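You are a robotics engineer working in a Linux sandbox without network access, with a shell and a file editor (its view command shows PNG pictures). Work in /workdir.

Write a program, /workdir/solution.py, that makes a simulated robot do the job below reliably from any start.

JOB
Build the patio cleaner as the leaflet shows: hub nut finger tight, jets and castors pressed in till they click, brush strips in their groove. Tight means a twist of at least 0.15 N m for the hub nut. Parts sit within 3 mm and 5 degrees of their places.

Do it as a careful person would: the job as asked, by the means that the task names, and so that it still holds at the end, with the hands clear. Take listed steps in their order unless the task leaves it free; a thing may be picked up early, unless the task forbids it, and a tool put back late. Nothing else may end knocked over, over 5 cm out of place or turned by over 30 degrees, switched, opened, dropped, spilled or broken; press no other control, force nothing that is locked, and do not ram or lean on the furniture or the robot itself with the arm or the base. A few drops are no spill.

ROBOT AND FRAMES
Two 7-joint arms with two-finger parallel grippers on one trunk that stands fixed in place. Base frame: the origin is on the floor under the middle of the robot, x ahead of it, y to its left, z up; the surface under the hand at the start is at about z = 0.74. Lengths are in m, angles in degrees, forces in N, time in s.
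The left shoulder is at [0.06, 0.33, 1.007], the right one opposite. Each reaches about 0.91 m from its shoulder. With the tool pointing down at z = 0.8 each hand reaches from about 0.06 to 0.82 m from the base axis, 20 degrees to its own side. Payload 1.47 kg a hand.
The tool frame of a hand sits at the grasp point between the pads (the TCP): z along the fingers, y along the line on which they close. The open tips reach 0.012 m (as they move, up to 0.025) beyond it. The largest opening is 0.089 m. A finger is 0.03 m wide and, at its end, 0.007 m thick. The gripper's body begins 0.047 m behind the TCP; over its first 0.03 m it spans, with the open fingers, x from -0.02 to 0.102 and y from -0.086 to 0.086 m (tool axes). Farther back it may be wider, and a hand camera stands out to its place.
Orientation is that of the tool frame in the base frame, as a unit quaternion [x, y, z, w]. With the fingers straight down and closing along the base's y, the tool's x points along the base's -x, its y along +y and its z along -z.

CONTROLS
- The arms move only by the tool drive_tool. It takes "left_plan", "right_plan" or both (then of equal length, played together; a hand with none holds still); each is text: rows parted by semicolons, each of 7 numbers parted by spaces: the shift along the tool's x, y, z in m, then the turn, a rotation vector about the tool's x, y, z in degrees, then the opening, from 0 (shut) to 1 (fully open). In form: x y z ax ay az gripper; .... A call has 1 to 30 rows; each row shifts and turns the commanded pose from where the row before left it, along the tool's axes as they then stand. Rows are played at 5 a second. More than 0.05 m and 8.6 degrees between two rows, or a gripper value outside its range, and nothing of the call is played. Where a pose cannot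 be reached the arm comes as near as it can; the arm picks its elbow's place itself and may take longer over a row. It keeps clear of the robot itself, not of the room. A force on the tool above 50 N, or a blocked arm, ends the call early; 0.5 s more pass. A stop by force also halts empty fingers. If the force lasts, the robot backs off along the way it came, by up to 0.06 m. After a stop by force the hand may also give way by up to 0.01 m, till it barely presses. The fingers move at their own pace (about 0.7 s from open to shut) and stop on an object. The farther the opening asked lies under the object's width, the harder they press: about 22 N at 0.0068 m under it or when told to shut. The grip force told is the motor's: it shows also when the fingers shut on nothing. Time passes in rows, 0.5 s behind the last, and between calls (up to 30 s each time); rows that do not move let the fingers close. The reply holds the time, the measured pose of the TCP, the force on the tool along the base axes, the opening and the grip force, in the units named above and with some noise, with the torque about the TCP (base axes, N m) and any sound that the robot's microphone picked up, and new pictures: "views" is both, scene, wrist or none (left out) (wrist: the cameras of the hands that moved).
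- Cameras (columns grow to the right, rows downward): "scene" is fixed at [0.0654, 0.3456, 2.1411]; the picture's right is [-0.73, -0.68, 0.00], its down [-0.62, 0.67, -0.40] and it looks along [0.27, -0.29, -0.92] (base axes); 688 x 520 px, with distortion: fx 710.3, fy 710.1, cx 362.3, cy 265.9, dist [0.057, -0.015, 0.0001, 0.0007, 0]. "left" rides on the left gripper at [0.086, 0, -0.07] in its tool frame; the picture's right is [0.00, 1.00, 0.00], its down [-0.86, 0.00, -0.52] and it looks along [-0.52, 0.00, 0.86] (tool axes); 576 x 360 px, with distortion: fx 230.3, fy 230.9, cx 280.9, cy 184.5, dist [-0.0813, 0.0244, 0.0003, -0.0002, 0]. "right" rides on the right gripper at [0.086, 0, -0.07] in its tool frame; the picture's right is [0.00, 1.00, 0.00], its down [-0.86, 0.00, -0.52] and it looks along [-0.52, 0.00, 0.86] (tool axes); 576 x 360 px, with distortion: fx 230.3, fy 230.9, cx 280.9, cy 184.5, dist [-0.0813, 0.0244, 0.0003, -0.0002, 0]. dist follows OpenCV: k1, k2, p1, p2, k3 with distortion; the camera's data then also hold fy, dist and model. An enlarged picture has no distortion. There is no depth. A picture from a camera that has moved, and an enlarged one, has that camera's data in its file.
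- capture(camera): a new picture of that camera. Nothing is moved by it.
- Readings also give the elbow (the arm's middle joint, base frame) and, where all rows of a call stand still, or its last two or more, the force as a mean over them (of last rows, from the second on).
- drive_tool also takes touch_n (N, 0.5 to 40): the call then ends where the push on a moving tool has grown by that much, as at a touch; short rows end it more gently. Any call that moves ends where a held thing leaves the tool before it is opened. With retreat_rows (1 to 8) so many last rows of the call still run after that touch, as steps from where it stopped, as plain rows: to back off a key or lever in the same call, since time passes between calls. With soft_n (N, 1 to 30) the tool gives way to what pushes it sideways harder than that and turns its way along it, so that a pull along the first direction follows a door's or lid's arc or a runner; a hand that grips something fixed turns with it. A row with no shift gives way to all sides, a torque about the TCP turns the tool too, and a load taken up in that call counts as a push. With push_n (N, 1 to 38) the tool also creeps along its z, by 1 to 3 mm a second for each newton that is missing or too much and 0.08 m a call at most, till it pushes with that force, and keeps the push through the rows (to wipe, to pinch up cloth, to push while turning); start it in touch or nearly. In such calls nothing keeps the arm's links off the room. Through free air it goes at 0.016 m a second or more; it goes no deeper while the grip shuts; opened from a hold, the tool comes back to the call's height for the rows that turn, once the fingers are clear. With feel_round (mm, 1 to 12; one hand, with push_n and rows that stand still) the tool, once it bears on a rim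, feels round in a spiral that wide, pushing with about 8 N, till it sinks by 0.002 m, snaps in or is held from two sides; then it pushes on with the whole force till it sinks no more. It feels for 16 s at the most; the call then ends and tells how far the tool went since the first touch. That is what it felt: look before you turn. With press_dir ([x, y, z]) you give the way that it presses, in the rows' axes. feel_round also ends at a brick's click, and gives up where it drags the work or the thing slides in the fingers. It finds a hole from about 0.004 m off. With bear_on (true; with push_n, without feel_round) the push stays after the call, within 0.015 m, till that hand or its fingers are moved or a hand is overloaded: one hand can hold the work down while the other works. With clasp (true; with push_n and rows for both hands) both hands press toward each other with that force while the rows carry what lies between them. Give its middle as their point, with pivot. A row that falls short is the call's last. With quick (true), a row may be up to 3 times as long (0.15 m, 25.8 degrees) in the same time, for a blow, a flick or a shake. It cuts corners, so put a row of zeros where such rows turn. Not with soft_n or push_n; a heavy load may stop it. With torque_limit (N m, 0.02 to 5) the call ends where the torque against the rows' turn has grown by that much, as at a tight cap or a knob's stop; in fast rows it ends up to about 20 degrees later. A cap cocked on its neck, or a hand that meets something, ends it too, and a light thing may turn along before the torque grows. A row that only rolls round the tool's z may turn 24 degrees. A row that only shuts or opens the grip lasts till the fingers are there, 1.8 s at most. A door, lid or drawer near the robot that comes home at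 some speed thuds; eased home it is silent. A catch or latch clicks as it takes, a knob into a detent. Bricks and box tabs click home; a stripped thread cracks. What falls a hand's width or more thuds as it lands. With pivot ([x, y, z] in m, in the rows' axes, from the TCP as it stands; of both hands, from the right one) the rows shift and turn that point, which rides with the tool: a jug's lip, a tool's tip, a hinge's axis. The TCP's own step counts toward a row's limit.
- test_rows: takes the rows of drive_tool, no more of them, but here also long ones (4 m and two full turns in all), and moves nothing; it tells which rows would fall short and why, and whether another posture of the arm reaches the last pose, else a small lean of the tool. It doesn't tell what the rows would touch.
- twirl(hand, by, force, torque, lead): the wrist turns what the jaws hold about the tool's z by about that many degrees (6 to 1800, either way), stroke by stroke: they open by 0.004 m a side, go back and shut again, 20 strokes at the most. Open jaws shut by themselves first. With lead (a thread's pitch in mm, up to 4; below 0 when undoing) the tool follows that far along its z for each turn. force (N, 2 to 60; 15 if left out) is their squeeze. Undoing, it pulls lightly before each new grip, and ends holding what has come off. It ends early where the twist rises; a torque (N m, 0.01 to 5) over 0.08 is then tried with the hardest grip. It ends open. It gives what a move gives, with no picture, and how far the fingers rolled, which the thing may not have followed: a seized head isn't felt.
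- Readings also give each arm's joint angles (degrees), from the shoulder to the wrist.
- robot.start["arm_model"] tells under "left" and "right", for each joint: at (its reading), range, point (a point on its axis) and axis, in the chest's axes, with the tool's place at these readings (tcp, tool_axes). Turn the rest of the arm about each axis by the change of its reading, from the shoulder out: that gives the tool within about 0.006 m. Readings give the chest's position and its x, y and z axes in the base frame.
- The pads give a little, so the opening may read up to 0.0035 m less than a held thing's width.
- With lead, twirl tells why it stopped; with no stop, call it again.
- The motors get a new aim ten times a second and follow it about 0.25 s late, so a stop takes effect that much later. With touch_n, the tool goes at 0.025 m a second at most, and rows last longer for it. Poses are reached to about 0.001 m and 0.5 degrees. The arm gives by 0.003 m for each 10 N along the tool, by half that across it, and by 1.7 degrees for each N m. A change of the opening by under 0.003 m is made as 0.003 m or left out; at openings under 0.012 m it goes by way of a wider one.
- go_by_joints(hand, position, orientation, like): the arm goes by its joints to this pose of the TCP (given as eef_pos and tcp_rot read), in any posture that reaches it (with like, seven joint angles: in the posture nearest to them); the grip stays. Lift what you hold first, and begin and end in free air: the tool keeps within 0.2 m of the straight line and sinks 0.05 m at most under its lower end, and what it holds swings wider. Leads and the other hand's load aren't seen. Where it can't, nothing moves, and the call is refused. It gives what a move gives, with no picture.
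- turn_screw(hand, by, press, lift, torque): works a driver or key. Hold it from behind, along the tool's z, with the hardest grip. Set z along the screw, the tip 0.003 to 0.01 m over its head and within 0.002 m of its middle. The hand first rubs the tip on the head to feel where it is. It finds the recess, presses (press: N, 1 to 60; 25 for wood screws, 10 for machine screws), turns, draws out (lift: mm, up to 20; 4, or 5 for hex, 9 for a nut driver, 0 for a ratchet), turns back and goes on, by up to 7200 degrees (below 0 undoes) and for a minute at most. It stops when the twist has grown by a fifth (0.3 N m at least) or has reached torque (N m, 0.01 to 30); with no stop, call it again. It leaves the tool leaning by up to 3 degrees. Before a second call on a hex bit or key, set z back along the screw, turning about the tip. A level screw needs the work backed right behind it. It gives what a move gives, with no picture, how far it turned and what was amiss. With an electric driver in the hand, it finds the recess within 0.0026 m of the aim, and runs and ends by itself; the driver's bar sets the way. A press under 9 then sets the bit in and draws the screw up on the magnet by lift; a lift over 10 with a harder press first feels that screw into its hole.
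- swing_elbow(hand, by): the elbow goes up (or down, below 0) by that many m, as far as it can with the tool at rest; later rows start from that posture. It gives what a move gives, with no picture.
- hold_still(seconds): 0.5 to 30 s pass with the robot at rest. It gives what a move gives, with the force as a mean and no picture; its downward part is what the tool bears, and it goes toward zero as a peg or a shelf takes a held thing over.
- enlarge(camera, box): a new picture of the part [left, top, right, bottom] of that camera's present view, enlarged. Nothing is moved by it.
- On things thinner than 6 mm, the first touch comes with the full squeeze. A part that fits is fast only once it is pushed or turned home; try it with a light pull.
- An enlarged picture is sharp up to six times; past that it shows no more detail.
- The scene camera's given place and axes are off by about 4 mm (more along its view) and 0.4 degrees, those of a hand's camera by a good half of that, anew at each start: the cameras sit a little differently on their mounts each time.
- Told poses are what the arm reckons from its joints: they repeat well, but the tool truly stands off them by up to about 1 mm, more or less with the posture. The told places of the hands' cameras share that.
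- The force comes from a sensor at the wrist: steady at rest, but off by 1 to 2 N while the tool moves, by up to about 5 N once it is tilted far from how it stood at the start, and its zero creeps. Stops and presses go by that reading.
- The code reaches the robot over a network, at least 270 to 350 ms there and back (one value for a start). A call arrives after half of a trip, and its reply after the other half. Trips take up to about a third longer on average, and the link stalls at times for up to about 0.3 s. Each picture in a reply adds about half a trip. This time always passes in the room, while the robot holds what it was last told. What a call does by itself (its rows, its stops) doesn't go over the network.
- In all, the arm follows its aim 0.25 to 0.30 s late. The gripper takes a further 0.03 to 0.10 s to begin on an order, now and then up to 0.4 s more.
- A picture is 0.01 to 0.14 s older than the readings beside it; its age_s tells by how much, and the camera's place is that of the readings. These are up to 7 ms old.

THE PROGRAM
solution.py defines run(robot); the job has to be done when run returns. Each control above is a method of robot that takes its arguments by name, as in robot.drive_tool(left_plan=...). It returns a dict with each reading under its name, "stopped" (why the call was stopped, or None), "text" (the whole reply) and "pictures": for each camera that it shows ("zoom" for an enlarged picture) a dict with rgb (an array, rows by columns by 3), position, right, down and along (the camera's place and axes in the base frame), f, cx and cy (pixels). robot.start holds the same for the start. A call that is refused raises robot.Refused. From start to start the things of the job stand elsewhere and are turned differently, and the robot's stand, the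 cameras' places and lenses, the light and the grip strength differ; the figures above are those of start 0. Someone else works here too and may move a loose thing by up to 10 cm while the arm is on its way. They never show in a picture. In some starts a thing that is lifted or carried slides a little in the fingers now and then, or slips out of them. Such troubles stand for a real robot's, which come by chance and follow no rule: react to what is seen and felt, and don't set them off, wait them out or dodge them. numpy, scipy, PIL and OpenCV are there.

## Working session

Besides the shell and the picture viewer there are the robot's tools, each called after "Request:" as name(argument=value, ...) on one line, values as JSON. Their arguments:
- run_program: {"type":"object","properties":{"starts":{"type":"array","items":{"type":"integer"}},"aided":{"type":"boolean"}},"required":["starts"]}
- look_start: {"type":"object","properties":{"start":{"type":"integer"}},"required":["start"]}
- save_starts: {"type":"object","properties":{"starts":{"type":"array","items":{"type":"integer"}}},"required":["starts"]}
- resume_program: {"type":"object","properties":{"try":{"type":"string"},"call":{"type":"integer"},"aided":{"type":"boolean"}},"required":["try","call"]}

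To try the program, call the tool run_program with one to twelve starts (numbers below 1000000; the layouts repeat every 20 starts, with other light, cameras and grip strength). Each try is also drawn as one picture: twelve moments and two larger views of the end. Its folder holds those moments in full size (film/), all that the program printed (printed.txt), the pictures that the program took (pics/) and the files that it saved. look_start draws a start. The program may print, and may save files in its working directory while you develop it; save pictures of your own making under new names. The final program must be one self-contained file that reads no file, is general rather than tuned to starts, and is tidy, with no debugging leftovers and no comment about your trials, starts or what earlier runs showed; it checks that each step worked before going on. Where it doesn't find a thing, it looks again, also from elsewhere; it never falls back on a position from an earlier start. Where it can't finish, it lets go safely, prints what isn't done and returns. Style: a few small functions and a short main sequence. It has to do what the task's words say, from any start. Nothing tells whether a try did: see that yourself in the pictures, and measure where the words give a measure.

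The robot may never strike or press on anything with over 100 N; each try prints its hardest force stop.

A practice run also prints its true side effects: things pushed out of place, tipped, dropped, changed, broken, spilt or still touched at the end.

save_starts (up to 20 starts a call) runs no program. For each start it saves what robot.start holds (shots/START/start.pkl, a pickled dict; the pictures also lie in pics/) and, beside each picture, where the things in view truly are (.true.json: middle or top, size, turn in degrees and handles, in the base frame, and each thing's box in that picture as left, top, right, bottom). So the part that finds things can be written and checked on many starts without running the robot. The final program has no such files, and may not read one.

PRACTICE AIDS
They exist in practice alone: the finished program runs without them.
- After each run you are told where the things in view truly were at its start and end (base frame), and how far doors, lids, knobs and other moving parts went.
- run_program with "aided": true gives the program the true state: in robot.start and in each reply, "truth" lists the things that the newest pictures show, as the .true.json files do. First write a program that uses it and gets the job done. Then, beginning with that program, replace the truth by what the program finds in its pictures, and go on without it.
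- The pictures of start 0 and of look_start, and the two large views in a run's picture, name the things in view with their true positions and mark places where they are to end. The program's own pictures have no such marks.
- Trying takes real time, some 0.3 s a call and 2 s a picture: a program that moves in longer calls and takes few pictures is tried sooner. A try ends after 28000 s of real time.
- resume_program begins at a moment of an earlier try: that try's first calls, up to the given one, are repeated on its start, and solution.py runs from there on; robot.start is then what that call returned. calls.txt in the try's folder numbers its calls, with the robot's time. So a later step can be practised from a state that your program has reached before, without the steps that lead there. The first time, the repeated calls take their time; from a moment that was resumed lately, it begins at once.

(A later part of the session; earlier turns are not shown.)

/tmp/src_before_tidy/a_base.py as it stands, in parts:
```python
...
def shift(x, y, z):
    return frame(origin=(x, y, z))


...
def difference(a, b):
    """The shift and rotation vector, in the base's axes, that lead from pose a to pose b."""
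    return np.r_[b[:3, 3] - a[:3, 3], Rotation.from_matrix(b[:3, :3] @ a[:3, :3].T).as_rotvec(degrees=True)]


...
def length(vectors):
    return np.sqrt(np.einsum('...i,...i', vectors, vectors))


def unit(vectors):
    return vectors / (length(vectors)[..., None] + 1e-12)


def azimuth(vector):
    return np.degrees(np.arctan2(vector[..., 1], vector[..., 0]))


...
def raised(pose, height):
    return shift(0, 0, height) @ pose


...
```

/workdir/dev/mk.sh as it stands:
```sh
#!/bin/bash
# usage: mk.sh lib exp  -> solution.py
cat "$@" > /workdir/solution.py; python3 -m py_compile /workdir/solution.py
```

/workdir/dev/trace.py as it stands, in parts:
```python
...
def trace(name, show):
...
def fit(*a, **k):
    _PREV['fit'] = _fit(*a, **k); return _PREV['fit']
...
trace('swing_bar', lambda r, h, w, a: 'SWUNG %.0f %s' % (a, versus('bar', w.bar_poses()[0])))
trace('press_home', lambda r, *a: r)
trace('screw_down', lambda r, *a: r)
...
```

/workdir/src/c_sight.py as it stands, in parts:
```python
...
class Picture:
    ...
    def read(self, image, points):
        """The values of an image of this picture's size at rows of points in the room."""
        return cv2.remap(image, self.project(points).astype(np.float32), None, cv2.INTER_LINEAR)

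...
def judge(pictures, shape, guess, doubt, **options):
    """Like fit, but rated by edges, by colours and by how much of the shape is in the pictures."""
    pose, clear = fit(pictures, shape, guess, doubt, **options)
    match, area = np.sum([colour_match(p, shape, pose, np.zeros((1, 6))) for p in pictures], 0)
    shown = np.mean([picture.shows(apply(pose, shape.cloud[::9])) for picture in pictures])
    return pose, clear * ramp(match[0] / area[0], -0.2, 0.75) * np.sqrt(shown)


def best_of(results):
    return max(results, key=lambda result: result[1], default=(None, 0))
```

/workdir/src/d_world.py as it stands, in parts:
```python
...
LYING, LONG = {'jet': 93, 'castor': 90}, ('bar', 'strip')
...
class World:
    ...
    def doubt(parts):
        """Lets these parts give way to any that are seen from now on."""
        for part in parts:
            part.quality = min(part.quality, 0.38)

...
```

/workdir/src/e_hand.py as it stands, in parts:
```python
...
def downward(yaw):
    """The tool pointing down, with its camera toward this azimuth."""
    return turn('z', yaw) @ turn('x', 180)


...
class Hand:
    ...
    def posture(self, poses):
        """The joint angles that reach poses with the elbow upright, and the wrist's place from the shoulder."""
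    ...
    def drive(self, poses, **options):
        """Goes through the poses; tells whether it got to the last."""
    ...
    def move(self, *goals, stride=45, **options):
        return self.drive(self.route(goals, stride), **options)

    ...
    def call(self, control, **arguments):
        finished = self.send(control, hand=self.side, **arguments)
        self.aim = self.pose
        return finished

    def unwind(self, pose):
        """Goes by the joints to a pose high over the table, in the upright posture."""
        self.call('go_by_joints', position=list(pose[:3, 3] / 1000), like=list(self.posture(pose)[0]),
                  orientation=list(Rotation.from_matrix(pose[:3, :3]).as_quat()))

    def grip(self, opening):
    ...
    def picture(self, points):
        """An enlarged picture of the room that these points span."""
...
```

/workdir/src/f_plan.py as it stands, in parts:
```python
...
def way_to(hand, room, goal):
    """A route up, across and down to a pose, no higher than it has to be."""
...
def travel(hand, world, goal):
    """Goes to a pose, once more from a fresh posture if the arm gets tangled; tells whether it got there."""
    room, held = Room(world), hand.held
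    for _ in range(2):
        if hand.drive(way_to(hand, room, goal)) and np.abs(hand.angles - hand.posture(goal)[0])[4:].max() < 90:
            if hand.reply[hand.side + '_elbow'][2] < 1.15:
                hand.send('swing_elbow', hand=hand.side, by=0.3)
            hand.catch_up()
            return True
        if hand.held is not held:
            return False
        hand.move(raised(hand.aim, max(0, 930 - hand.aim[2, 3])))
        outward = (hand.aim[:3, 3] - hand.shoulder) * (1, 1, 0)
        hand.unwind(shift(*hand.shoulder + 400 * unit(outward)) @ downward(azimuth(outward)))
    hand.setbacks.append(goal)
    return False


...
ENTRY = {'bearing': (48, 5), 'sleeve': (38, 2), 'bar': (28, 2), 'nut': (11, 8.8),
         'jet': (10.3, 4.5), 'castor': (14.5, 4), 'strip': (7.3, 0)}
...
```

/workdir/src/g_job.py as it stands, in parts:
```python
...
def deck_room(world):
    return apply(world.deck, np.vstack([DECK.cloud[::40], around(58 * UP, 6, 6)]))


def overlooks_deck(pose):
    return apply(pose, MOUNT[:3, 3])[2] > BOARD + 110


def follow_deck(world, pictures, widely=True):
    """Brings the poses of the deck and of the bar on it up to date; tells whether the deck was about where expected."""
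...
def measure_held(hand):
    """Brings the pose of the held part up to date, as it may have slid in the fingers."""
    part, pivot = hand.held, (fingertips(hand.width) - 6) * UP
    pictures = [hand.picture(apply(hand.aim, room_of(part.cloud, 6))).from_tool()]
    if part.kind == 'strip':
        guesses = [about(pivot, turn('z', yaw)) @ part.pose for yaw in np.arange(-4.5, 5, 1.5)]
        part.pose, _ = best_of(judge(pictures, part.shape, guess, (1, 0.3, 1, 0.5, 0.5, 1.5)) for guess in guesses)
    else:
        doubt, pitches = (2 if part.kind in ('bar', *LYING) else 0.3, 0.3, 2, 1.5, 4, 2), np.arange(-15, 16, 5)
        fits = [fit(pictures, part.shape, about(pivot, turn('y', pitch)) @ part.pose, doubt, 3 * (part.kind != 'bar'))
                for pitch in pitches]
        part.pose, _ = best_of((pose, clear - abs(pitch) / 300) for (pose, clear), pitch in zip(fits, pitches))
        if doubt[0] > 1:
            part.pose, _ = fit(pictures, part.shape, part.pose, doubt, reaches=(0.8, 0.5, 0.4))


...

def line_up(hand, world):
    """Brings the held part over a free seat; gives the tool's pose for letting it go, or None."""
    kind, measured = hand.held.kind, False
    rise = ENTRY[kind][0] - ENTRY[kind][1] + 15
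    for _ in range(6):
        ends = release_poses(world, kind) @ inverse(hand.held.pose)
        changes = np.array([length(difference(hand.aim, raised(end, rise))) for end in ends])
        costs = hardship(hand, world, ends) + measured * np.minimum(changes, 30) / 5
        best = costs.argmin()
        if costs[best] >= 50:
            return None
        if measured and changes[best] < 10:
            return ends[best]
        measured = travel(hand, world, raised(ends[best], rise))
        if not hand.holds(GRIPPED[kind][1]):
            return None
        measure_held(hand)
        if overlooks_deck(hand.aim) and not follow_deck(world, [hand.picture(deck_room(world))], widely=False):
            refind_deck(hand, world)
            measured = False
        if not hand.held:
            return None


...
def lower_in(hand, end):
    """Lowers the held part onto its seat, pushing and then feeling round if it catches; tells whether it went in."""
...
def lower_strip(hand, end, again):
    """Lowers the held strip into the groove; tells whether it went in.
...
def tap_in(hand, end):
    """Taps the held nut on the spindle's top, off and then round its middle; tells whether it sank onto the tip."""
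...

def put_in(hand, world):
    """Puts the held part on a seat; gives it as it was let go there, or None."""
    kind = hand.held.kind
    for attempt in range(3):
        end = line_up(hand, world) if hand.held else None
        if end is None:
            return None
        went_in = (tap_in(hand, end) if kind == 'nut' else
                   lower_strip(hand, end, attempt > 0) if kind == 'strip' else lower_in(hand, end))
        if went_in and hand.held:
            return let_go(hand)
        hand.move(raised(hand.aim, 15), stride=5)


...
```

```bash
cd /workdir && awk '($1+0>=960 && $1+0<=1100)' runs/034_start74/log.txt | grep -v -E "follow_deck|measure_held|REFUSED" | sed -E "s/ +/ /g; s/F \[[^]]*\]//; s/hand out of reach, approached as far as the arm can: row [0-9]+//" | cut -c1-190; echo; awk '($1+0>=820 && $1+0<=925)' runs/034_start58/log.txt | grep -v -E "follow_deck|REFUSED" | sed -E "s/ +/ /g; s/F \[[^]]*\]//; s/hand out of reach, approached as far as the arm can: row [0-9]+//" | cut -c1-190; grep -H -B1 -A3 REFUSED runs/033_start{40,47,51}/log.txt | grep -E "SHORT|q \[" | sed -E "s/ +/ /g; s/F \[[^]]*\]//; s/hand out of reach, approached as far as the arm can: row [0-9]+//" | cut -c14-210
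```

```text
 964.1 look_at_seat z92 #364 [5s] castor [575 -59 798] err [-0.5 -1.3 -0.9] tilt 1/0 yaw -53.1/-38.0 q0.61 off [ 0.1 -0.4 -0.4] []
 964.1 install z92 #364 [11s] ======== castor True
 978.5 inspect z94 #368 [2s] castor [ 536 -300 763] err [-1.4 -0.7 -1.2] tilt 90/90 yaw -32.6/-31.0 q0.50
 978.5 choose_way z94 #369 [2s] c22.5 r [ 524 -306 785] lean 42 cam-38 roll -120 w26+6 in hand [10. 0. 21.9]
 992.7 #375 r {'touch_n': 4} [ 524.5 -304.8 786. ] w32.0  q [-77 47 76 147 50 -12 46] []
 995.4 pick z95 #377 [0s] ok w26.0 fit q0.64 d [-0.8 1.1 0.4 0.1 -0.1 1.5]
1006.5 travel z95 #381 [0s] SHORT r [362 -28 839] lean 50 cam+50 roll -53 miss [ 0.5 0.3 90.4 0.2 -0.2 0. ] q [ 25 26 57 129 99 -75 -38]
1010.4 #384 r {} [385.8 128.5 871.5] w26.0  q [ 44 51 47 99 84 -78 -51] ['right  (row 6: the arm would meet the other arm; short by 0.03 m and 2.0 degrees)']
1012.4 #385 r {} [385. 128.8 911.1] w26.0  q [ 76 36 4 96 112 -56 -62] ['right  (row 2: the arm would meet the other arm; short by 0.018 m and 0.0 degrees)']
1014.0 #386 r {} [385.1 128.7 910.7] w26.0  q [ 75 36 4 96 112 -56 -62] ['right  (row 2: the arm would meet the other arm; short by 0.029 m and 1.0 degrees)']
1015.0 #387 r {} [385.1 128.7 910.7] w26.0  q [ 75 36 4 96 112 -56 -62] ['right  (row 1: the arm would meet the other arm; short by 0.019 m and 0.0 degrees)']
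1015.0 travel z97 #387 [0s] SHORT r [389 157 838] lean 51 cam+51 roll -48 miss [ -3.7 -28.1 73. 0.2 0.1 -2.3] q [ 75 36 4 96 112 -56 -62]
1027.5 travel z99 #393 [0s] SHORT r [381 -55 837] lean 51 cam+51 roll 42 miss [ 0.2 0.4 92.7 -0.1 0.1 0. ] q [ 28 8 -21 140 -100 -52 41]
1034.3 #396 r {} [364.4 -29.7 868.1] w26.0  q [ -46 -80 78 136 -104 -46 175] ["right  (row 20: the arm would meet the robot's body; short by 0.004 m and 5.0 degrees)"]
1037.2 #398 r {} [364.1 -30.1 928.5] w26.0  q [ -48 -81 69 131 -110 -54 175] ["right  (row 2: the arm would meet the robot's body; short by 0.022 m and 3.0 degrees)"]
1038.3 travel z101 #399 [0s] SHORT r [362 -28 837] lean 50 cam+50 roll -53 miss [ 1.9 -2.1 92.9 -1.6 5. 8.9] q [ -48 -81 69 131 -110 -54 175]
1041.3 #402 r {} [364.6 -28.4 929.3] w26.0  q [ -48 -81 69 131 -110 -54 175] ["right  (row 2: the arm would meet the robot's body; short by 0.039 m and 2.0 degrees)"]
1043.8 #404 r {} [364.5 -28.7 930.1] w26.0  q [ -48 -81 69 131 -110 -54 175] ["right  (row 2: the arm would meet the robot's body; short by 0.04 m and 2.0 degrees)"]
1044.9 travel z103 #405 [0s] SHORT r [389 157 838] lean 51 cam+51 roll -49 miss [ -24.4 -185.4 92.3 -2.2 5.1 -6.1] q [ -48 -81 69 131 -110 -54 175]
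1058.3 travel z105 #411 [0s] SHORT r [387 -55 838] lean 51 cam+51 roll 57 miss [ 0. -0. 92.1 0.2 -0.3 0.1] q [-122 -29 124 127 -100 -78 35]
1058.3 line_up z107 #413 [5s] LOST
1071.0 #415 r {'touch_n': 3} [ 413.1 -123.3 787.1] w26.0  q [ -66 -52 105 131 -145 -17 17] []
1075.7 lay_down z107 #418 [1s] castor [ 427.9 -129. 762.5] tilt 90 r [ 396 -119 859] lean 42 cam-38 roll 154
1097.4 inspect z109 #426 [2s] castor [ 424 -135 763] err [-0.4 -0.7 -0. ] tilt 90/90 yaw -90.4/-90.0 q0.48

 821.2 choose_way z79 #293 [2s] c16.9 l [ 352 -358 781] lean 50 cam+50 roll -53 w18+10 in hand [-10. -0. 22.]
 843.5 #302 l {'touch_n': 4} [ 351.6 -357.1 779.2] w27.6  q [-106 -62 152 70 90 60 -112] []
 846.2 pick z81 #304 [0s] ok w17.0 fit q0.63 d [ 0.1 1.8 -0.2 0. -0. 0.4]
 857.9 travel z81 #308 [0s] SHORT l [ 469 -174 838] lean 41 cam-41 roll -148 miss [ 0.8 -0.2 92.3 -0.1 -0.1 0. ] q [ -67 -41 116 112 27 16 -156]
 857.9 measure_held z82 #309 [0s] jet [ 489 -182 916] err [0.5 0. 0.6] tilt 1/2 yaw 73.1/128.0 q0.72 slide [-0.3 0.1 -0.1 0.1 -1.7 -0.1]
 867.5 travel z83 #314 [0s] SHORT l [ 469 -175 839] lean 40 cam-40 roll -148 miss [ 0. -0.5 91. -0.2 0.1 -0. ] q [ -68 -40 117 111 26 19 -156]
 867.5 measure_held z84 #315 [0s] jet [ 490 -182 913] err [2.1 0.1 0.1] tilt 4/3 yaw 73.2/128.0 q0.70 slide [ 0.3 -0. 2.3 -0.1 2.2 0.2]
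 874.7 measure_held z86 #319 [0s] jet [ 488 -183 823] err [0.7 1. 0.1] tilt 1/1 yaw 103.7/158.0 q0.72 slide [ 1. -0.1 -1. -0.1 -1.8 0.1]
 886.7 measure_held z87 #322 [0s] jet [ 489 -181 821] err [0. 0.6 0.6] tilt 2/2 yaw 13.5/68.0 q0.70 slide [ 2.1 -0. 1.4 -0. 0.7 0. ]
 898.9 measure_held z88 #325 [0s] jet [ 490 -182 823] err [ 0.7 0.6 -0.1] tilt 2/1 yaw 103.4/158.0 q0.70 slide [-0.7 -0. 0.7 -0.2 0.1 0.3]
 898.9 line_up z88 #325 [3s] l [ 467 -186 822] lean 41 cam-41 roll -117
 902.8 #327 l {'touch_n': 6} [ 468.6 -186. 823.7] w16.7  q [-96 -44 152 93 -33 40 -80] []
 902.8 lower_in z88 #327 [0s] True off [0. 0. 0.]
 918.4 #334 l {'touch_n': 3} [ 491. -181.6 833.5] w0.0  q [-112 -52 151 68 25 66 -12] []
 920.7 #335 l {'push_n': 14} [ 488.2 -179.7 815.4] w0.0  q [-111 -52 150 72 26 63 -13] []
 922.0 press_home z88 #336 [0s] False
t40/log.txt- 864.9 travel z79 #315 [0s] SHORT r [ 468 -375 812] lean 40 cam+40 roll 66 miss [ -0.7 0. 117.9 -0.1 0.2 -0.1] q [-119 64 101 143 -33 46 -53]
t40/log.txt- 872.1 #316 r {'touch_n': 3} [ 467.4 -375.3 870.1] w42.3  q [-116 63 90 146 -39 39 -56] []
t40/log.txt- 879.0 #317 r {'touch_n': 3} [ 466.7 -376.5 811.2] w42.3  q [-110 63 78 146 -45 31 -58] []
t47/log.txt-1109.7 travel z99 #402 [0s] SHORT r [428 147 840] lean 50 cam-50 roll 127 miss [ 0.4 0.5 90.6 0.1 0. -0.1] q [ -50 -55 102 117 16 26 -121]
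t51/log.txt-1012.7 travel z96 #357 [0s] SHORT r [ 542 -106 834] lean 63 cam+63 roll 63 miss [-119.7 -55.5 173.6 -55.4 35.9 -56.2] q [ 24 -15 1 126 0 69 0]
```

```bash
cd /workdir && python3 - <<'EOF'
def sub(p,old,new):
    s=open(p).read(); assert s.count(old)==1,(p,old); open(p,'w').write(s.replace(old,new))
sub('src/f_plan.py','''    for _ in range(2):
        if hand.drive(way_to(hand, room, goal)) and np.abs(hand.angles - hand.posture(goal)[0])[4:].max() < 90:
''','''    for again in (False, True):
        arrived = hand.drive(way_to(hand, room, goal))
        if arrived and (again or np.abs(hand.angles - hand.posture(goal)[0])[4:].max() < 90):
''')
sub('src/f_plan.py','''        hand.move(raised(hand.aim, max(0, 930 - hand.aim[2, 3])))
        outward = (hand.aim[:3, 3] - hand.shoulder) * (1, 1, 0)
        hand.unwind(shift(*hand.shoulder + 400 * unit(outward)) @ downward(azimuth(outward)))
''','''        hand.untangle()
''')
sub('src/e_hand.py','''        """Goes by the joints to a pose high over the table, in the upright posture."""
        self.call('go_by_joints', position=list(pose[:3, 3] / 1000), like=list(self.posture(pose)[0]),
                  orientation=list(Rotation.from_matrix(pose[:3, :3]).as_quat()))
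''','''        """Goes by the joints to a pose high over the table, in the upright posture; tells whether it could."""
        return self.call('go_by_joints', position=list(pose[:3, 3] / 1000), like=list(self.posture(pose)[0]),
                         orientation=list(Rotation.from_matrix(pose[:3, :3]).as_quat()))

    def untangle(self):
        """Rises into free air and takes the upright posture there."""
        self.move(raised(self.aim, max(0, 930 - self.aim[2, 3])))
        outward = (self.aim[:3, 3] - self.shoulder) * (1, 1, 0)
        pose = shift(*self.shoulder + 400 * unit(outward)) @ downward(azimuth(outward))
        if not self.unwind(pose):
            self.move(pose)
            self.unwind(pose)
''')
sub('src/g_job.py','''def line_up(hand, world):
    """Brings the held part over a free seat; gives the tool's pose for letting it go, or None."""
    kind, measured = hand.held.kind, False
    rise = ENTRY[kind][0] - ENTRY[kind][1] + 15
    for _ in range(6):
''','''def line_up(hand, world, again):
    """Brings the held part over a free seat; gives the tool's pose for letting it go, or None."""
    kind, measured = hand.held.kind, False
    rise = ENTRY[kind][0] - ENTRY[kind][1] + 15
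    for step in range(6):
''')
sub('src/g_job.py','''        if overlooks_deck(hand.aim) and not follow_deck(world, [hand.picture(deck_room(world))], widely=False):
''','''        sure = follow_deck(world, [hand.picture(deck_room(world))], False) if overlooks_deck(hand.aim) else not again
        if not sure and step == 0:
''')
sub('src/g_job.py','''    for attempt in range(3):
        end = line_up(hand, world) if hand.held else None
        if end is None:
            return None
        went_in = (tap_in(hand, end) if kind == 'nut' else
                   lower_strip(hand, end, attempt > 0) if kind == 'strip' else lower_in(hand, end))
        if went_in and hand.held:
''','''    for again in (False, True, True):
        end = line_up(hand, world, again) if hand.held else None
        if end is None:
            return None
        went_in = (tap_in(hand, end) if kind == 'nut' else
                   lower_strip(hand, end, again) if kind == 'strip' else lower_in(hand, end))
        if went_in and hand.held and not (kind in LYING and has_tipped(hand)):
''')
sub('src/g_job.py','''def put_in(hand, world):''','''def has_tipped(hand):
    """Whether the held part has given way in the fingers, as it does where its stem misses the hole."""
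    before = hand.held.pose
    return measure_held(hand) < 0.4 or length(difference(before, hand.held.pose)) > 10


def put_in(hand, world):''')
sub('src/g_job.py','''    """Brings the pose of the held part up to date, as it may have slid in the fingers."""''','''    """Brings the pose of the held part up to date, as it may have slid in the fingers; gives how clear it is."""''')
sub('src/g_job.py','''        part.pose, _ = best_of(judge(pictures, part.shape, guess, (1, 0.3, 1, 0.5, 0.5, 1.5)) for guess in guesses)
''','''        part.pose, clear = best_of(judge(pictures, part.shape, guess, (1, 0.3, 1, 0.5, 0.5, 1.5)) for guess in guesses)
''')
sub('src/g_job.py','''        part.pose, _ = best_of((pose, clear - abs(pitch) / 300) for (pose, clear), pitch in zip(fits, pitches))
        if doubt[0] > 1:
            part.pose, _ = fit(pictures, part.shape, part.pose, doubt, reaches=(0.8, 0.5, 0.4))
''','''        part.pose, clear = best_of((pose, clear - abs(pitch) / 300) for (pose, clear), pitch in zip(fits, pitches))
        if doubt[0] > 1:
            part.pose, clear = fit(pictures, part.shape, part.pose, doubt, reaches=(0.8, 0.5, 0.4))
    return clear
''')
sub('dev/trace.py',"trace('press_home'","trace('has_tipped', lambda r, *a: 'TIPPED' if r else None)\ntrace('press_home'")
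EOF
cat dev/sum.py | cut -c1-220; awk 'length>120{print FILENAME": "FNR}' src/*.py; grep -h measure_held runs/03[34]_start*/log.txt | grep -E " (jet|castor) " | sed -E 's/.* q([0-9.]+) .*/\1/' | sort -n | head -8 | tr '\n' ' '
```

```text
import sys,glob,re
for d in sorted(glob.glob(f'/workdir/runs/{sys.argv[1]}_start*'),key=lambda d:int(d.split('start')[-1])):
    L=open(d+'/log.txt').read().split('\n'); out=[]; ev=[]
    for l in L:
        t=l.split()[0].split('.')[0] if l.strip() else ''
        if 'inspect' in l and 'NONE' in l: ev.append('none@'+t)
        elif 'choose_way' in l and 'NONE' in l: ev.append('NOPLAN@'+t)
        elif ' shove ' in l: ev.append('SHOVE@'+t)
        elif 'SWUNG' in l: ev.append('SWING@'+t)
        elif 'RELAY' in l: ev.append('relay')
        elif ' pick ' in l and 'FAILED' in l: ev.append('pickfail@'+t)
        elif 'LOST' in l: ev.append('LOST@'+t)
        elif 'feel_round' in l: ev.append('f')
        elif re.search(r'(lower_in|lower_strip|tap_in|press_home|screw_down|follow_deck) .*\] False',l): ev.append(l.split()[1]+'F@'+t)
        elif 'SHORT' in l: ev.append('short@'+t)
        elif 'blocked' in l or 'above 50' in l: ev.append('BLOCK@'+t)
        elif 'REFUSED' in l: ev.append('REFUSED@'+t)
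        elif 'thud' in l: ev.append('thud@'+t)
        elif 'look_at_seat' in l: ev.append('.')
        elif '========' in l: out.append(l.split()[-2][:3]+('' if l.endswith('True') else '!FAIL')+''.join(' '+e for e in ev if ev!=['.']).replace(' .','.')); ev=[]
        elif 'Error' in l: ev.append(l)
        elif ' END ' in l: ev.append('END %ss'%t)
    print(d.split('start')[-1]+':',' | '.join(out),ev)
0.65 0.65 0.66 0.66 0.67 0.67 0.67 0.67 
```

```bash
cd /workdir && sed -i "s/        elif 'SWUNG' in l/        elif 'TIPPED' in l: ev.append('TIPPED@'+t)\n        elif 'SWUNG' in l/" dev/sum.py && dev/mk.sh src/[a-g]_*.py dev/wrap.py dev/trace.py
```

```text
(no output)
```

Request:
run_program(starts=[60,61,62,64,65,66,67,68,69,70,78,79], aided=true)

```text
start 60: the program ran to its end; ended at 1748 s after 717 calls; force stops 0; side effects: none; picture: runs/035_start60/film.png
truly, at the start (base frame, m): ball bearing middle [0.372, -0.223, 0.755], turned -14.0 degrees; nylon sleeve middle [0.566, -0.342, 0.755], turned -17.0 degrees; spray bar middle [0.487, -0.333, 0.758], turned 108.0 degrees; brush strip middle [0.388, 0.204, 0.766], turned 104.0 degrees; brush strip middle [0.469, 0.266, 0.766], turned 75.0 degrees; brush strip middle [0.557, 0.19, 0.766], turned -90.0 degrees; brush strip middle [0.656, 0.255, 0.766], turned 122.0 degrees; hub nut middle [0.402, -0.397, 0.757], turned 25.0 degrees; water jet middle [0.669, -0.203, 0.759], turned 21.0 degrees; water jet middle [0.409, -0.335, 0.759], turned -157.0 degrees; ball castor middle [0.551, -0.21, 0.764], turned 177.0 degrees; ball castor middle [0.664, -0.285, 0.764], turned -65.0 degrees; ball castor middle [0.568, -0.396, 0.764], turned -39.0 degrees; ball castor middle [0.692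, -0.42, 0.753], turned -32.0 degrees; cleaner deck middle [0.545, -0.05, 0.779], turned -90.0 degrees; cleaner job board middle [0.525, -0.05, 0.754], turned -90.0 degrees
truly, at the end (base frame, m): ball bearing middle [0.543, -0.051, 0.765], turned -10.0 degrees; nylon sleeve middle [0.543, -0.051, 0.775], turned 64.0 degrees; spray bar middle [0.543, -0.051, 0.788], turned -98.0 degrees; brush strip middle [0.445, -0.037, 0.8], turned 82.0 degrees; brush strip middle [0.529, -0.149, 0.8], turned 172.0 degrees; brush strip middle [0.557, 0.047, 0.8], turned -8.0 degrees; brush strip middle [0.641, -0.064, 0.8], turned -97.0 degrees; hub nut middle [0.543, -0.051, 0.804], turned 59.0 degrees; water jet middle [0.554, 0.032, 0.798], turned -100.0 degrees; water jet middle [0.532, -0.133, 0.798], turned 90.0 degrees; ball castor middle [0.435, -0.133, 0.799], turned -174.0 degrees; ball castor middle [0.46, 0.057, 0.799], turned 157.0 degrees; ball castor middle [0.626, -0.159, 0.799], turned -107.0 degrees; ball castor middle [0.651, 0.032, 0.799], turned 141.0 degrees

start 61: the program ran to its end; ended at 1587 s after 647 calls; force stops 0; side effects: none; picture: runs/035_start61/film.png
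truly, at the start (base frame, m): ball bearing middle [0.265, -0.143, 0.753], turned -127.0 degrees; nylon sleeve middle [0.425, -0.312, 0.755], turned -25.0 degrees; spray bar middle [0.377, -0.25, 0.758], turned -90.0 degrees; brush strip middle [0.314, 0.272, 0.766], turned 104.0 degrees; brush strip middle [0.391, 0.25, 0.766], turned 87.0 degrees; brush strip middle [0.455, 0.258, 0.766], turned -81.0 degrees; brush strip middle [0.555, 0.252, 0.766], turned 53.0 degrees; hub nut middle [0.323, -0.339, 0.757], turned 49.0 degrees; water jet middle [0.597, 0.075, 0.749], turned 71.0 degrees; water jet middle [0.485, -0.282, 0.759], turned 168.0 degrees; ball castor middle [0.6, -0.18, 0.753], turned -64.0 degrees; ball castor middle [0.523, -0.217, 0.774], turned -90.0 degrees; ball castor middle [0.57, -0.243, 0.764], turned 10.0 degrees; ball castor middle [0.561, -0.314, 0.764], turned -48.0 degrees; cleaner deck middle [0.445, 0.0, 0.779], turned -90.0 degrees; cleaner job board middle [0.425, 0.0, 0.754], turned -90.0 degrees
truly, at the end (base frame, m): ball bearing middle [0.446, -0.002, 0.765], turned 89.0 degrees; nylon sleeve middle [0.446, -0.002, 0.775], turned 18.0 degrees; spray bar middle [0.446, -0.002, 0.788], turned -90.0 degrees; brush strip middle [0.448, -0.101, 0.8], turned -179.0 degrees; brush strip middle [0.347, -0.003, 0.8], turned 91.0 degrees; brush strip middle [0.446, 0.097, 0.8], turned 0.0 degrees; brush strip middle [0.545, 0.0, 0.8], turned -89.0 degrees; hub nut middle [0.446, -0.002, 0.804], turned 99.0 degrees; water jet middle [0.446, -0.085, 0.798], turned 108.0 degrees; water jet middle [0.446, 0.081, 0.798], turned -145.0 degrees; ball castor middle [0.543, -0.097, 0.799], turned -69.0 degrees; ball castor middle [0.349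, 0.093, 0.799], turned -59.0 degrees; ball castor middle [0.351, -0.099, 0.799], turned -101.0 degrees; ball castor middle [0.541, 0.096, 0.799], turned 55.0 degrees

start 62: the program ran to its end; ended at 1756 s after 724 calls; force stops 0; side effects: none; picture: runs/035_start62/film.png
truly, at the start (base frame, m): ball bearing middle [0.266, -0.238, 0.754], turned 106.0 degrees; nylon sleeve middle [0.32, -0.27, 0.755], turned -90.0 degrees; spray bar middle [0.382, -0.319, 0.758], turned 80.0 degrees; brush strip middle [0.323, 0.228, 0.766], turned -85.0 degrees; brush strip middle [0.395, 0.19, 0.766], turned -90.0 degrees; brush strip middle [0.467, 0.226, 0.766], turned 93.0 degrees; brush strip middle [0.552, 0.247, 0.766], turned -71.0 degrees; hub nut middle [0.292, -0.384, 0.757], turned -113.0 degrees; water jet middle [0.447, -0.255, 0.764], turned -90.0 degrees; water jet middle [0.563, -0.309, 0.759], turned -155.0 degrees; ball castor middle [0.604, -0.224, 0.753], turned -62.0 degrees; ball castor middle [0.479, -0.217, 0.764], turned -123.0 degrees; ball castor middle [0.45, -0.403, 0.764], turned 86.0 degrees; ball castor middle [0.509, -0.41, 0.763], turned 158.0 degrees; cleaner deck middle [0.445, -0.05, 0.779], turned -90.0 degrees; cleaner job board middle [0.425, -0.05, 0.754], turned -90.0 degrees
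truly, at the end (base frame, m): ball bearing middle [0.447, -0.052, 0.765], turned -179.0 degrees; nylon sleeve middle [0.447, -0.052, 0.775], turned -63.0 degrees; spray bar middle [0.447, -0.052, 0.788], turned 91.0 degrees; brush strip middle [0.447, 0.047, 0.8], turned 1.0 degrees; brush strip middle [0.348, -0.052, 0.8], turned 90.0 degrees; brush strip middle [0.448, -0.15, 0.8], turned -179.0 degrees; brush strip middle [0.546, -0.05, 0.8], turned -89.0 degrees; hub nut middle [0.447, -0.052, 0.804], turned -48.0 degrees; water jet middle [0.448, -0.135, 0.798], turned -78.0 degrees; water jet middle [0.446, 0.031, 0.798], turned -78.0 degrees; ball castor middle [0.352, -0.149, 0.799], turned -72.0 degrees; ball castor middle [0.35, 0.044, 0.799], turned 82.0 degrees; ball castor middle [0.542, 0.045, 0.799], turned 81.0 degrees; ball castor middle [0.544, -0.147, 0.799], turned -86.0 degrees

start 64: the program ran to its end; ended at 1795 s after 720 calls; force stops 0; side effects: none; picture: runs/035_start64/film.png
truly, at the start (base frame, m): ball bearing middle [0.345, -0.057, 0.755], turned 35.0 degrees; nylon sleeve middle [0.343, 0.05, 0.755], turned 132.0 degrees; spray bar middle [0.383, -0.242, 0.758], turned 168.0 degrees; brush strip middle [0.383, 0.34, 0.766], turned -90.0 degrees; brush strip middle [0.445, 0.34, 0.766], turned -90.0 degrees; brush strip middle [0.507, 0.34, 0.766], turned -90.0 degrees; brush strip middle [0.6, 0.375, 0.766], turned 46.0 degrees; hub nut middle [0.392, -0.143, 0.757], turned 108.0 degrees; water jet middle [0.605, -0.042, 0.759], turned 40.0 degrees; water jet middle [0.504, -0.291, 0.749], turned -41.0 degrees; ball castor middle [0.627, -0.084, 0.764], turned -178.0 degrees; ball castor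 middle [0.638, -0.03, 0.754], turned -50.0 degrees; ball castor middle [0.535, -0.205, 0.764], turned 159.0 degrees; ball castor middle [0.658, -0.204, 0.753], turned 81.0 degrees; cleaner deck middle [0.495, 0.1, 0.779], turned -90.0 degrees; cleaner job board middle [0.475, 0.1, 0.754], turned -90.0 degrees
truly, at the end (base frame, m): ball bearing middle [0.492, 0.103, 0.765], turned -36.0 degrees; nylon sleeve middle [0.492, 0.103, 0.775], turned 63.0 degrees; spray bar middle [0.492, 0.104, 0.788], turned -170.0 degrees; brush strip middle [0.59, 0.115, 0.8], turned -83.0 degrees; brush strip middle [0.504, 0.006, 0.8], turned -174.0 degrees; brush strip middle [0.481, 0.202, 0.8], turned 7.0 degrees; brush strip middle [0.394, 0.093, 0.8], turned 96.0 degrees; hub nut middle [0.492, 0.104, 0.804], turned 38.0 degrees; water jet middle [0.411, 0.089, 0.798], turned -5.0 degrees; water jet middle [0.574, 0.118, 0.798], turned -55.0 degrees; ball castor middle [0.385, 0.188, 0.799], turned -143.0 degrees; ball castor middle [0.599, 0.019, 0.799], turned -88.0 degrees; ball castor middle [0.576, 0.21, 0.799], turned 49.0 degrees; ball castor middle [0.408, -0.003, 0.799], turned -61.0 degrees

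start 65: the program ran to its end; ended at 1630 s after 678 calls; force stops 0; side effects: none; picture: runs/035_start65/film.png
truly, at the start (base frame, m): ball bearing middle [0.423, -0.237, 0.755], turned -62.0 degrees; nylon sleeve middle [0.48, -0.323, 0.755], turned -85.0 degrees; spray bar middle [0.527, -0.3, 0.758], turned -90.0 degrees; brush strip middle [0.497, 0.242, 0.766], turned -93.0 degrees; brush strip middle [0.423, 0.242, 0.763], turned 109.0 degrees; brush strip middle [0.579, 0.192, 0.766], turned 101.0 degrees; brush strip middle [0.723, 0.221, 0.764], turned 27.0 degrees; hub nut middle [0.469, -0.368, 0.757], turned -139.0 degrees; water jet middle [0.77, -0.269, 0.749], turned -57.0 degrees; water jet middle [0.637, -0.332, 0.759], turned -26.0 degrees; ball castor middle [0.636, -0.211, 0.763], turned -60.0 degrees; ball castor middle [0.673, -0.267, 0.774], turned -90.0 degrees; ball castor middle [0.779, -0.327, 0.753], turned 180.0 degrees; ball castor middle [0.591, -0.35, 0.764], turned 75.0 degrees; cleaner deck middle [0.595, -0.05, 0.779], turned -90.0 degrees; cleaner job board middle [0.575, -0.05, 0.754], turned -90.0 degrees
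truly, at the end (base frame, m): ball bearing middle [0.595, -0.052, 0.765], turned -16.0 degrees; nylon sleeve middle [0.595, -0.052, 0.775], turned -62.0 degrees; spray bar middle [0.594, -0.052, 0.788], turned -99.0 degrees; brush strip middle [0.58, -0.15, 0.8], turned 172.0 degrees; brush strip middle [0.692, -0.067, 0.8], turned -99.0 degrees; brush strip middle [0.497, -0.037, 0.8], turned 81.0 degrees; brush strip middle [0.61, 0.046, 0.8], turned -9.0 degrees; hub nut middle [0.594, -0.052, 0.804], turned -117.0 degrees; water jet middle [0.582, -0.134, 0.798], turned -85.0 degrees; water jet middle [0.607, 0.03, 0.798], turned -157.0 degrees; ball castor middle [0.485, -0.132, 0.799], turned -162.0 degrees; ball castor middle [0.704, 0.028, 0.799], turned -54.0 degrees; ball castor middle [0.514, 0.058, 0.799], turned -131.0 degrees; ball castor middle [0.675, -0.162, 0.799], turned -139.0 degrees

start 66: the program ran to its end; ended at 1758 s after 701 calls; force stops 0; side effects: none; picture: runs/035_start66/film.png
truly, at the start (base frame, m): ball bearing middle [0.312, -0.204, 0.752], turned -156.0 degrees; nylon sleeve middle [0.528, -0.268, 0.755], turned 23.0 degrees; spray bar middle [0.427, -0.25, 0.758], turned -90.0 degrees; brush strip middle [0.336, 0.274, 0.766], turned 74.0 degrees; brush strip middle [0.445, 0.24, 0.766], turned -90.0 degrees; brush strip middle [0.507, 0.24, 0.766], turned -90.0 degrees; brush strip middle [0.594, 0.282, 0.766], turned 95.0 degrees; hub nut middle [0.37, -0.25, 0.757], turned -76.0 degrees; water jet middle [0.624, -0.165, 0.759], turned 87.0 degrees; water jet middle [0.352, -0.045, 0.759], turned -84.0 degrees; ball castor middle [0.534, -0.169, 0.764], turned -176.0 degrees; ball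 castor middle [0.647, -0.226, 0.753], turned -179.0 degrees; ball castor middle [0.617, -0.342, 0.764], turned -64.0 degrees; ball castor middle [0.344, -0.33, 0.763], turned -130.0 degrees; cleaner deck middle [0.495, 0.0, 0.779], turned -90.0 degrees; cleaner job board middle [0.475, 0.0, 0.754], turned -90.0 degrees
truly, at the end (base frame, m): ball bearing middle [0.495, 0.0, 0.765], turned -142.0 degrees; nylon sleeve middle [0.496, 0.0, 0.775], turned 52.0 degrees; spray bar middle [0.496, 0.0, 0.788], turned -91.0 degrees; brush strip middle [0.595, 0.0, 0.8], turned -90.0 degrees; brush strip middle [0.495, 0.099, 0.8], turned 0.0 degrees; brush strip middle [0.496, -0.099, 0.8], turned -180.0 degrees; brush strip middle [0.397, -0.001, 0.8], turned 90.0 degrees; hub nut middle [0.496, 0.0, 0.804], turned -41.0 degrees; water jet middle [0.494, -0.083, 0.798], turned 98.0 degrees; water jet middle [0.498, 0.083, 0.798], turned -79.0 degrees; ball castor middle [0.399, 0.096, 0.799], turned 101.0 degrees; ball castor middle [0.4, -0.097, 0.799], turned -104.0 degrees; ball castor middle [0.592, -0.096, 0.799], turned -121.0 degrees; ball castor middle [0.591, 0.096, 0.799], turned 49.0 degrees

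start 67: the program ran to its end; ended at 1525 s after 647 calls; force stops 0; side effects: none; picture: runs/035_start67/film.png
truly, at the start (base frame, m): ball bearing middle [0.42, -0.115, 0.755], turned -90.0 degrees; nylon sleeve middle [0.439, -0.271, 0.755], turned -1.0 degrees; spray bar middle [0.477, -0.2, 0.758], turned -90.0 degrees; brush strip middle [0.389, 0.3, 0.764], turned 124.0 degrees; brush strip middle [0.496, 0.29, 0.766], turned -90.0 degrees; brush strip middle [0.558, 0.29, 0.766], turned -90.0 degrees; brush strip middle [0.618, 0.369, 0.766], turned 95.0 degrees; hub nut middle [0.39, -0.166, 0.757], turned 53.0 degrees; water jet middle [0.67, -0.134, 0.759], turned 42.0 degrees; water jet middle [0.538, -0.241, 0.759], turned -163.0 degrees; ball castor middle [0.704, -0.001, 0.753], turned -7.0 degrees; ball castor middle [0.518, -0.108, 0.764], turned 177.0 degrees; ball castor middle [0.667, -0.203, 0.763], turned -152.0 degrees; ball castor middle [0.669, -0.282, 0.763], turned -176.0 degrees; cleaner deck middle [0.545, 0.05, 0.779], turned -90.0 degrees; cleaner job board middle [0.525, 0.05, 0.754], turned -90.0 degrees
truly, at the end (base frame, m): ball bearing middle [0.547, 0.051, 0.765], turned -94.0 degrees; spray bar middle [0.547, 0.051, 0.788], turned -92.0 degrees; brush strip middle [0.542, -0.048, 0.8], turned 177.0 degrees; brush strip middle [0.645, 0.047, 0.8], turned -93.0 degrees; brush strip middle [0.551, 0.15, 0.8], turned -3.0 degrees; brush strip middle [0.448, 0.056, 0.8], turned 87.0 degrees; hub nut middle [0.547, 0.051, 0.804], turned 67.0 degrees; water jet middle [0.544, -0.032, 0.798], turned 98.0 degrees; water jet middle [0.549, 0.134, 0.798], turned -81.0 degrees; ball castor middle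 [0.638, -0.049, 0.799], turned -79.0 degrees; ball castor middle [0.446, -0.04, 0.799], turned -45.0 degrees; ball castor middle [0.647, 0.143, 0.799], turned 79.0 degrees; ball castor middle [0.455, 0.152, 0.799], turned 164.0 degrees

start 68: the program ran to its end; ended at 1430 s after 525 calls; force stops 0; side effects: none; picture: runs/035_start68/film.png
truly, at the start (base frame, m): ball bearing middle [0.315, -0.284, 0.753], turned -30.0 degrees; nylon sleeve middle [0.517, -0.409, 0.755], turned 83.0 degrees; spray bar middle [0.427, -0.35, 0.758], turned -90.0 degrees; brush strip middle [0.387, 0.174, 0.766], turned -93.0 degrees; brush strip middle [0.446, 0.14, 0.766], turned -90.0 degrees; brush strip middle [0.508, 0.14, 0.766], turned -90.0 degrees; brush strip middle [0.62, 0.208, 0.764], turned -178.0 degrees; hub nut middle [0.363, -0.416, 0.757], turned 113.0 degrees; water jet middle [0.652, -0.19, 0.749], turned -26.0 degrees; water jet middle [0.467, -0.366, 0.759], turned -33.0 degrees; ball castor middle [0.468, -0.296, 0.765], turned -157.0 degrees; ball castor middle [0.524, -0.265, 0.764], turned -90.0 degrees; ball castor middle [0.603, -0.354, 0.763], turned 180.0 degrees; ball castor middle [0.563, -0.5, 0.753], turned -85.0 degrees; cleaner deck middle [0.495, -0.1, 0.779], turned -90.0 degrees; cleaner job board middle [0.475, -0.1, 0.754], turned -90.0 degrees
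truly, at the end (base frame, m): ball bearing middle [0.495, -0.102, 0.765], turned -30.0 degrees; nylon sleeve middle [0.495, -0.102, 0.775], turned 99.0 degrees; spray bar middle [0.494, -0.101, 0.788], turned 92.0 degrees; brush strip middle [0.387, 0.174, 0.766], turned -93.0 degrees; brush strip middle [0.446, 0.14, 0.766], turned -90.0 degrees; brush strip middle [0.508, 0.14, 0.766], turned -90.0 degrees; brush strip middle [0.62, 0.208, 0.764], turned -178.0 degrees; hub nut middle [0.494, -0.102, 0.804], turned 160.0 degrees; water jet middle [0.497, -0.184, 0.798], turned 121.0 degrees; water jet middle [0.495, -0.22, 0.759], turned 67.0 degrees; ball castor middle [0.536, 0.305, 0.753], turned -59.0 degrees; ball castor middle [0.524, -0.265, 0.764], turned -90.0 degrees; ball castor middle [0.603, -0.354, 0.763], turned 180.0 degrees; ball castor middle [0.563, -0.5, 0.753], turned -85.0 degrees
Not done: 1 x jet, 4 x castor, 4 x strip

start 69: the program ran to its end; ended at 2242 s after 919 calls; force stops 0; side effects: none; picture: runs/035_start69/film.png
truly, at the start (base frame, m): ball bearing middle [0.327, -0.01, 0.755], turned 31.0 degrees; nylon sleeve middle [0.338, -0.149, 0.755], turned 141.0 degrees; spray bar middle [0.427, -0.15, 0.758], turned -90.0 degrees; brush strip middle [0.384, 0.34, 0.766], turned -90.0 degrees; brush strip middle [0.446, 0.34, 0.766], turned -90.0 degrees; brush strip middle [0.507, 0.368, 0.766], turned 89.0 degrees; brush strip middle [0.605, 0.398, 0.766], turned -43.0 degrees; hub nut middle [0.342, 0.078, 0.757], turned 90.0 degrees; water jet middle [0.649, 0.009, 0.749], turned -160.0 degrees; water jet middle [0.535, -0.163, 0.759], turned 131.0 degrees; ball castor middle [0.493, -0.065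, 0.764], turned -33.0 degrees; ball castor middle [0.669, -0.112, 0.753], turned 7.0 degrees; ball castor middle [0.374, -0.215, 0.764], turned 7.0 degrees; ball castor middle [0.537, -0.219, 0.764], turned 158.0 degrees; cleaner deck middle [0.495, 0.1, 0.779], turned -90.0 degrees; cleaner job board middle [0.475, 0.1, 0.754], turned -90.0 degrees
truly, at the end (base frame, m): ball bearing middle [0.519, 0.054, 0.765], turned -11.0 degrees; nylon sleeve middle [0.519, 0.055, 0.775], turned 112.0 degrees; spray bar middle [0.518, 0.055, 0.788], turned -84.0 degrees; brush strip middle [0.523, -0.044, 0.8], turned -177.0 degrees; brush strip middle [0.514, 0.153, 0.8], turned 3.0 degrees; brush strip middle [0.42, 0.05, 0.8], turned 93.0 degrees; brush strip middle [0.617, 0.059, 0.8], turned -87.0 degrees; hub nut middle [0.518, 0.054, 0.804], turned 91.0 degrees; water jet middle [0.527, -0.028, 0.798], turned -73.0 degrees; water jet middle [0.51, 0.137, 0.798], turned 108.0 degrees; ball castor middle [0.427, -0.046, 0.799], turned -123.0 degrees; ball castor middle [0.619, -0.037, 0.799], turned 36.0 degrees; ball castor middle [0.418, 0.146, 0.799], turned 174.0 degrees; ball castor middle [0.61, 0.155, 0.799], turned 90.0 degrees

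start 70: the program ran to its end; ended at 1749 s after 728 calls; force stops 0; side effects: none; picture: runs/035_start70/film.png
truly, at the start (base frame, m): ball bearing middle [0.411, -0.154, 0.755], turned -176.0 degrees; nylon sleeve middle [0.505, -0.301, 0.755], turned 77.0 degrees; spray bar middle [0.388, -0.349, 0.758], turned 177.0 degrees; brush strip middle [0.383, 0.24, 0.766], turned -90.0 degrees; brush strip middle [0.445, 0.24, 0.766], turned -90.0 degrees; brush strip middle [0.507, 0.24, 0.766], turned -90.0 degrees; brush strip middle [0.598, 0.281, 0.766], turned 100.0 degrees; hub nut middle [0.512, -0.348, 0.757], turned 174.0 degrees; water jet middle [0.497, -0.171, 0.759], turned 125.0 degrees; water jet middle [0.364, -0.221, 0.759], turned -173.0 degrees; ball castor middle [0.639, -0.18, 0.754], turned -2.0 degrees; ball castor middle [0.573, -0.217, 0.774], turned -90.0 degrees; ball castor middle [0.599, -0.385, 0.753], turned -78.0 degrees; ball castor middle [0.446, -0.245, 0.764], turned 67.0 degrees; cleaner deck middle [0.495, 0.0, 0.779], turned -90.0 degrees; cleaner job board middle [0.475, 0.0, 0.754], turned -90.0 degrees
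truly, at the end (base frame, m): ball bearing middle [0.495, 0.001, 0.765], turned -160.0 degrees; nylon sleeve middle [0.495, 0.001, 0.775], turned 16.0 degrees; spray bar middle [0.494, 0.001, 0.788], turned -92.0 degrees; brush strip middle [0.492, -0.098, 0.8], turned 179.0 degrees; brush strip middle [0.593, -0.002, 0.8], turned -92.0 degrees; brush strip middle [0.396, 0.004, 0.8], turned 88.0 degrees; brush strip middle [0.498, 0.1, 0.8], turned -2.0 degrees; hub nut middle [0.494, 0.001, 0.804], turned -138.0 degrees; water jet middle [0.497, 0.084, 0.798], turned 111.0 degrees; water jet middle [0.492, -0.082, 0.798], turned -82.0 degrees; ball castor middle [0.401, 0.1, 0.799], turned 77.0 degrees; ball castor middle [0.588, -0.098, 0.799], turned -74.0 degrees; ball castor middle [0.593, 0.095, 0.799], turned -42.0 degrees; ball castor middle [0.396, -0.093, 0.799], turned 165.0 degrees

start 78: the program ran to its end; ended at 1696 s after 675 calls; force stops 0; side effects: none; picture: runs/035_start78/film.png
truly, at the start (base frame, m): ball bearing middle [0.37, -0.265, 0.755], turned -90.0 degrees; nylon sleeve middle [0.481, -0.447, 0.755], turned 90.0 degrees; spray bar middle [0.427, -0.35, 0.758], turned -90.0 degrees; brush strip middle [0.384, 0.14, 0.766], turned -90.0 degrees; brush strip middle [0.446, 0.14, 0.766], turned -90.0 degrees; brush strip middle [0.508, 0.14, 0.766], turned -90.0 degrees; brush strip middle [0.605, 0.177, 0.766], turned -66.0 degrees; hub nut middle [0.34, -0.419, 0.757], turned -143.0 degrees; water jet middle [0.652, -0.317, 0.749], turned 171.0 degrees; water jet middle [0.476, -0.409, 0.759], turned -57.0 degrees; ball castor middle [0.517, -0.264, 0.764], turned 47.0 degrees; ball castor middle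 [0.662, -0.29, 0.753], turned -59.0 degrees; ball castor middle [0.532, -0.451, 0.764], turned 173.0 degrees; ball castor middle [0.607, -0.434, 0.763], turned 149.0 degrees; cleaner deck middle [0.495, -0.1, 0.779], turned -90.0 degrees; cleaner job board middle [0.475, -0.1, 0.754], turned -90.0 degrees
truly, at the end (base frame, m): ball bearing middle [0.494, -0.099, 0.765], turned -59.0 degrees; nylon sleeve middle [0.494, -0.099, 0.775], turned 117.0 degrees; spray bar middle [0.494, -0.099, 0.788], turned 88.0 degrees; brush strip middle [0.492, -0.198, 0.8], turned 179.0 degrees; brush strip middle [0.396, -0.097, 0.8], turned 89.0 degrees; brush strip middle [0.497, -0.001, 0.8], turned -2.0 degrees; brush strip middle [0.593, -0.102, 0.8], turned -91.0 degrees; hub nut middle [0.494, -0.099, 0.804], turned -97.0 degrees; water jet middle [0.491, -0.182, 0.798], turned 14.0 degrees; water jet middle [0.496, -0.016, 0.798], turned -79.0 degrees; ball castor middle [0.588, -0.198, 0.799], turned -80.0 degrees; ball castor middle [0.592, -0.005, 0.799], turned 45.0 degrees; ball castor middle [0.4, -0.001, 0.799], turned -173.0 degrees; ball castor middle [0.396, -0.194, 0.799], turned -91.0 degrees

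start 79: the program ran to its end; ended at 1563 s after 646 calls; force stops 0; side effects: none; picture: runs/035_start79/film.png
truly, at the start (base frame, m): ball bearing middle [0.369, -0.214, 0.755], turned -42.0 degrees; nylon sleeve middle [0.468, -0.35, 0.755], turned -24.0 degrees; spray bar middle [0.427, -0.25, 0.758], turned -90.0 degrees; brush strip middle [0.347, 0.249, 0.766], turned 57.0 degrees; brush strip middle [0.445, 0.24, 0.766], turned -90.0 degrees; brush strip middle [0.507, 0.24, 0.766], turned -90.0 degrees; brush strip middle [0.625, 0.236, 0.763], turned -72.0 degrees; hub nut middle [0.347, -0.315, 0.757], turned -87.0 degrees; water jet middle [0.468, -0.168, 0.759], turned -36.0 degrees; water jet middle [0.629, -0.315, 0.759], turned 79.0 degrees; ball castor middle [0.573, -0.165, 0.774], turned -90.0 degrees; ball castor middle [0.661, -0.195, 0.753], turned -50.0 degrees; ball castor middle [0.337, -0.04, 0.764], turned -106.0 degrees; ball castor middle [0.626, -0.357, 0.763], turned -165.0 degrees; cleaner deck middle [0.495, 0.0, 0.779], turned -90.0 degrees; cleaner job board middle [0.475, 0.0, 0.754], turned -90.0 degrees
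truly, at the end (base frame, m): ball bearing middle [0.489, 0.005, 0.765], turned -56.0 degrees; nylon sleeve middle [0.489, 0.005, 0.775], turned -2.0 degrees; spray bar middle [0.489, 0.005, 0.788], turned -99.0 degrees; brush strip middle [0.475, -0.093, 0.8], turned 172.0 degrees; brush strip middle [0.504, 0.103, 0.8], turned -9.0 degrees; brush strip middle [0.392, 0.02, 0.8], turned 81.0 degrees; brush strip middle [0.587, -0.009, 0.8], turned -98.0 degrees; hub nut middle [0.489, 0.005, 0.804], turned -66.0 degrees; water jet middle [0.477, -0.077, 0.798], turned 96.0 degrees; water jet middle [0.502, 0.087, 0.798], turned -86.0 degrees; ball castor middle [0.57, -0.105, 0.799], turned -84.0 degrees; ball castor middle [0.379, -0.076, 0.799], turned 159.0 degrees; ball castor middle [0.408, 0.114, 0.799], turned 72.0 degrees; ball castor middle [0.599, 0.085, 0.799], turned 107.0 degrees
```

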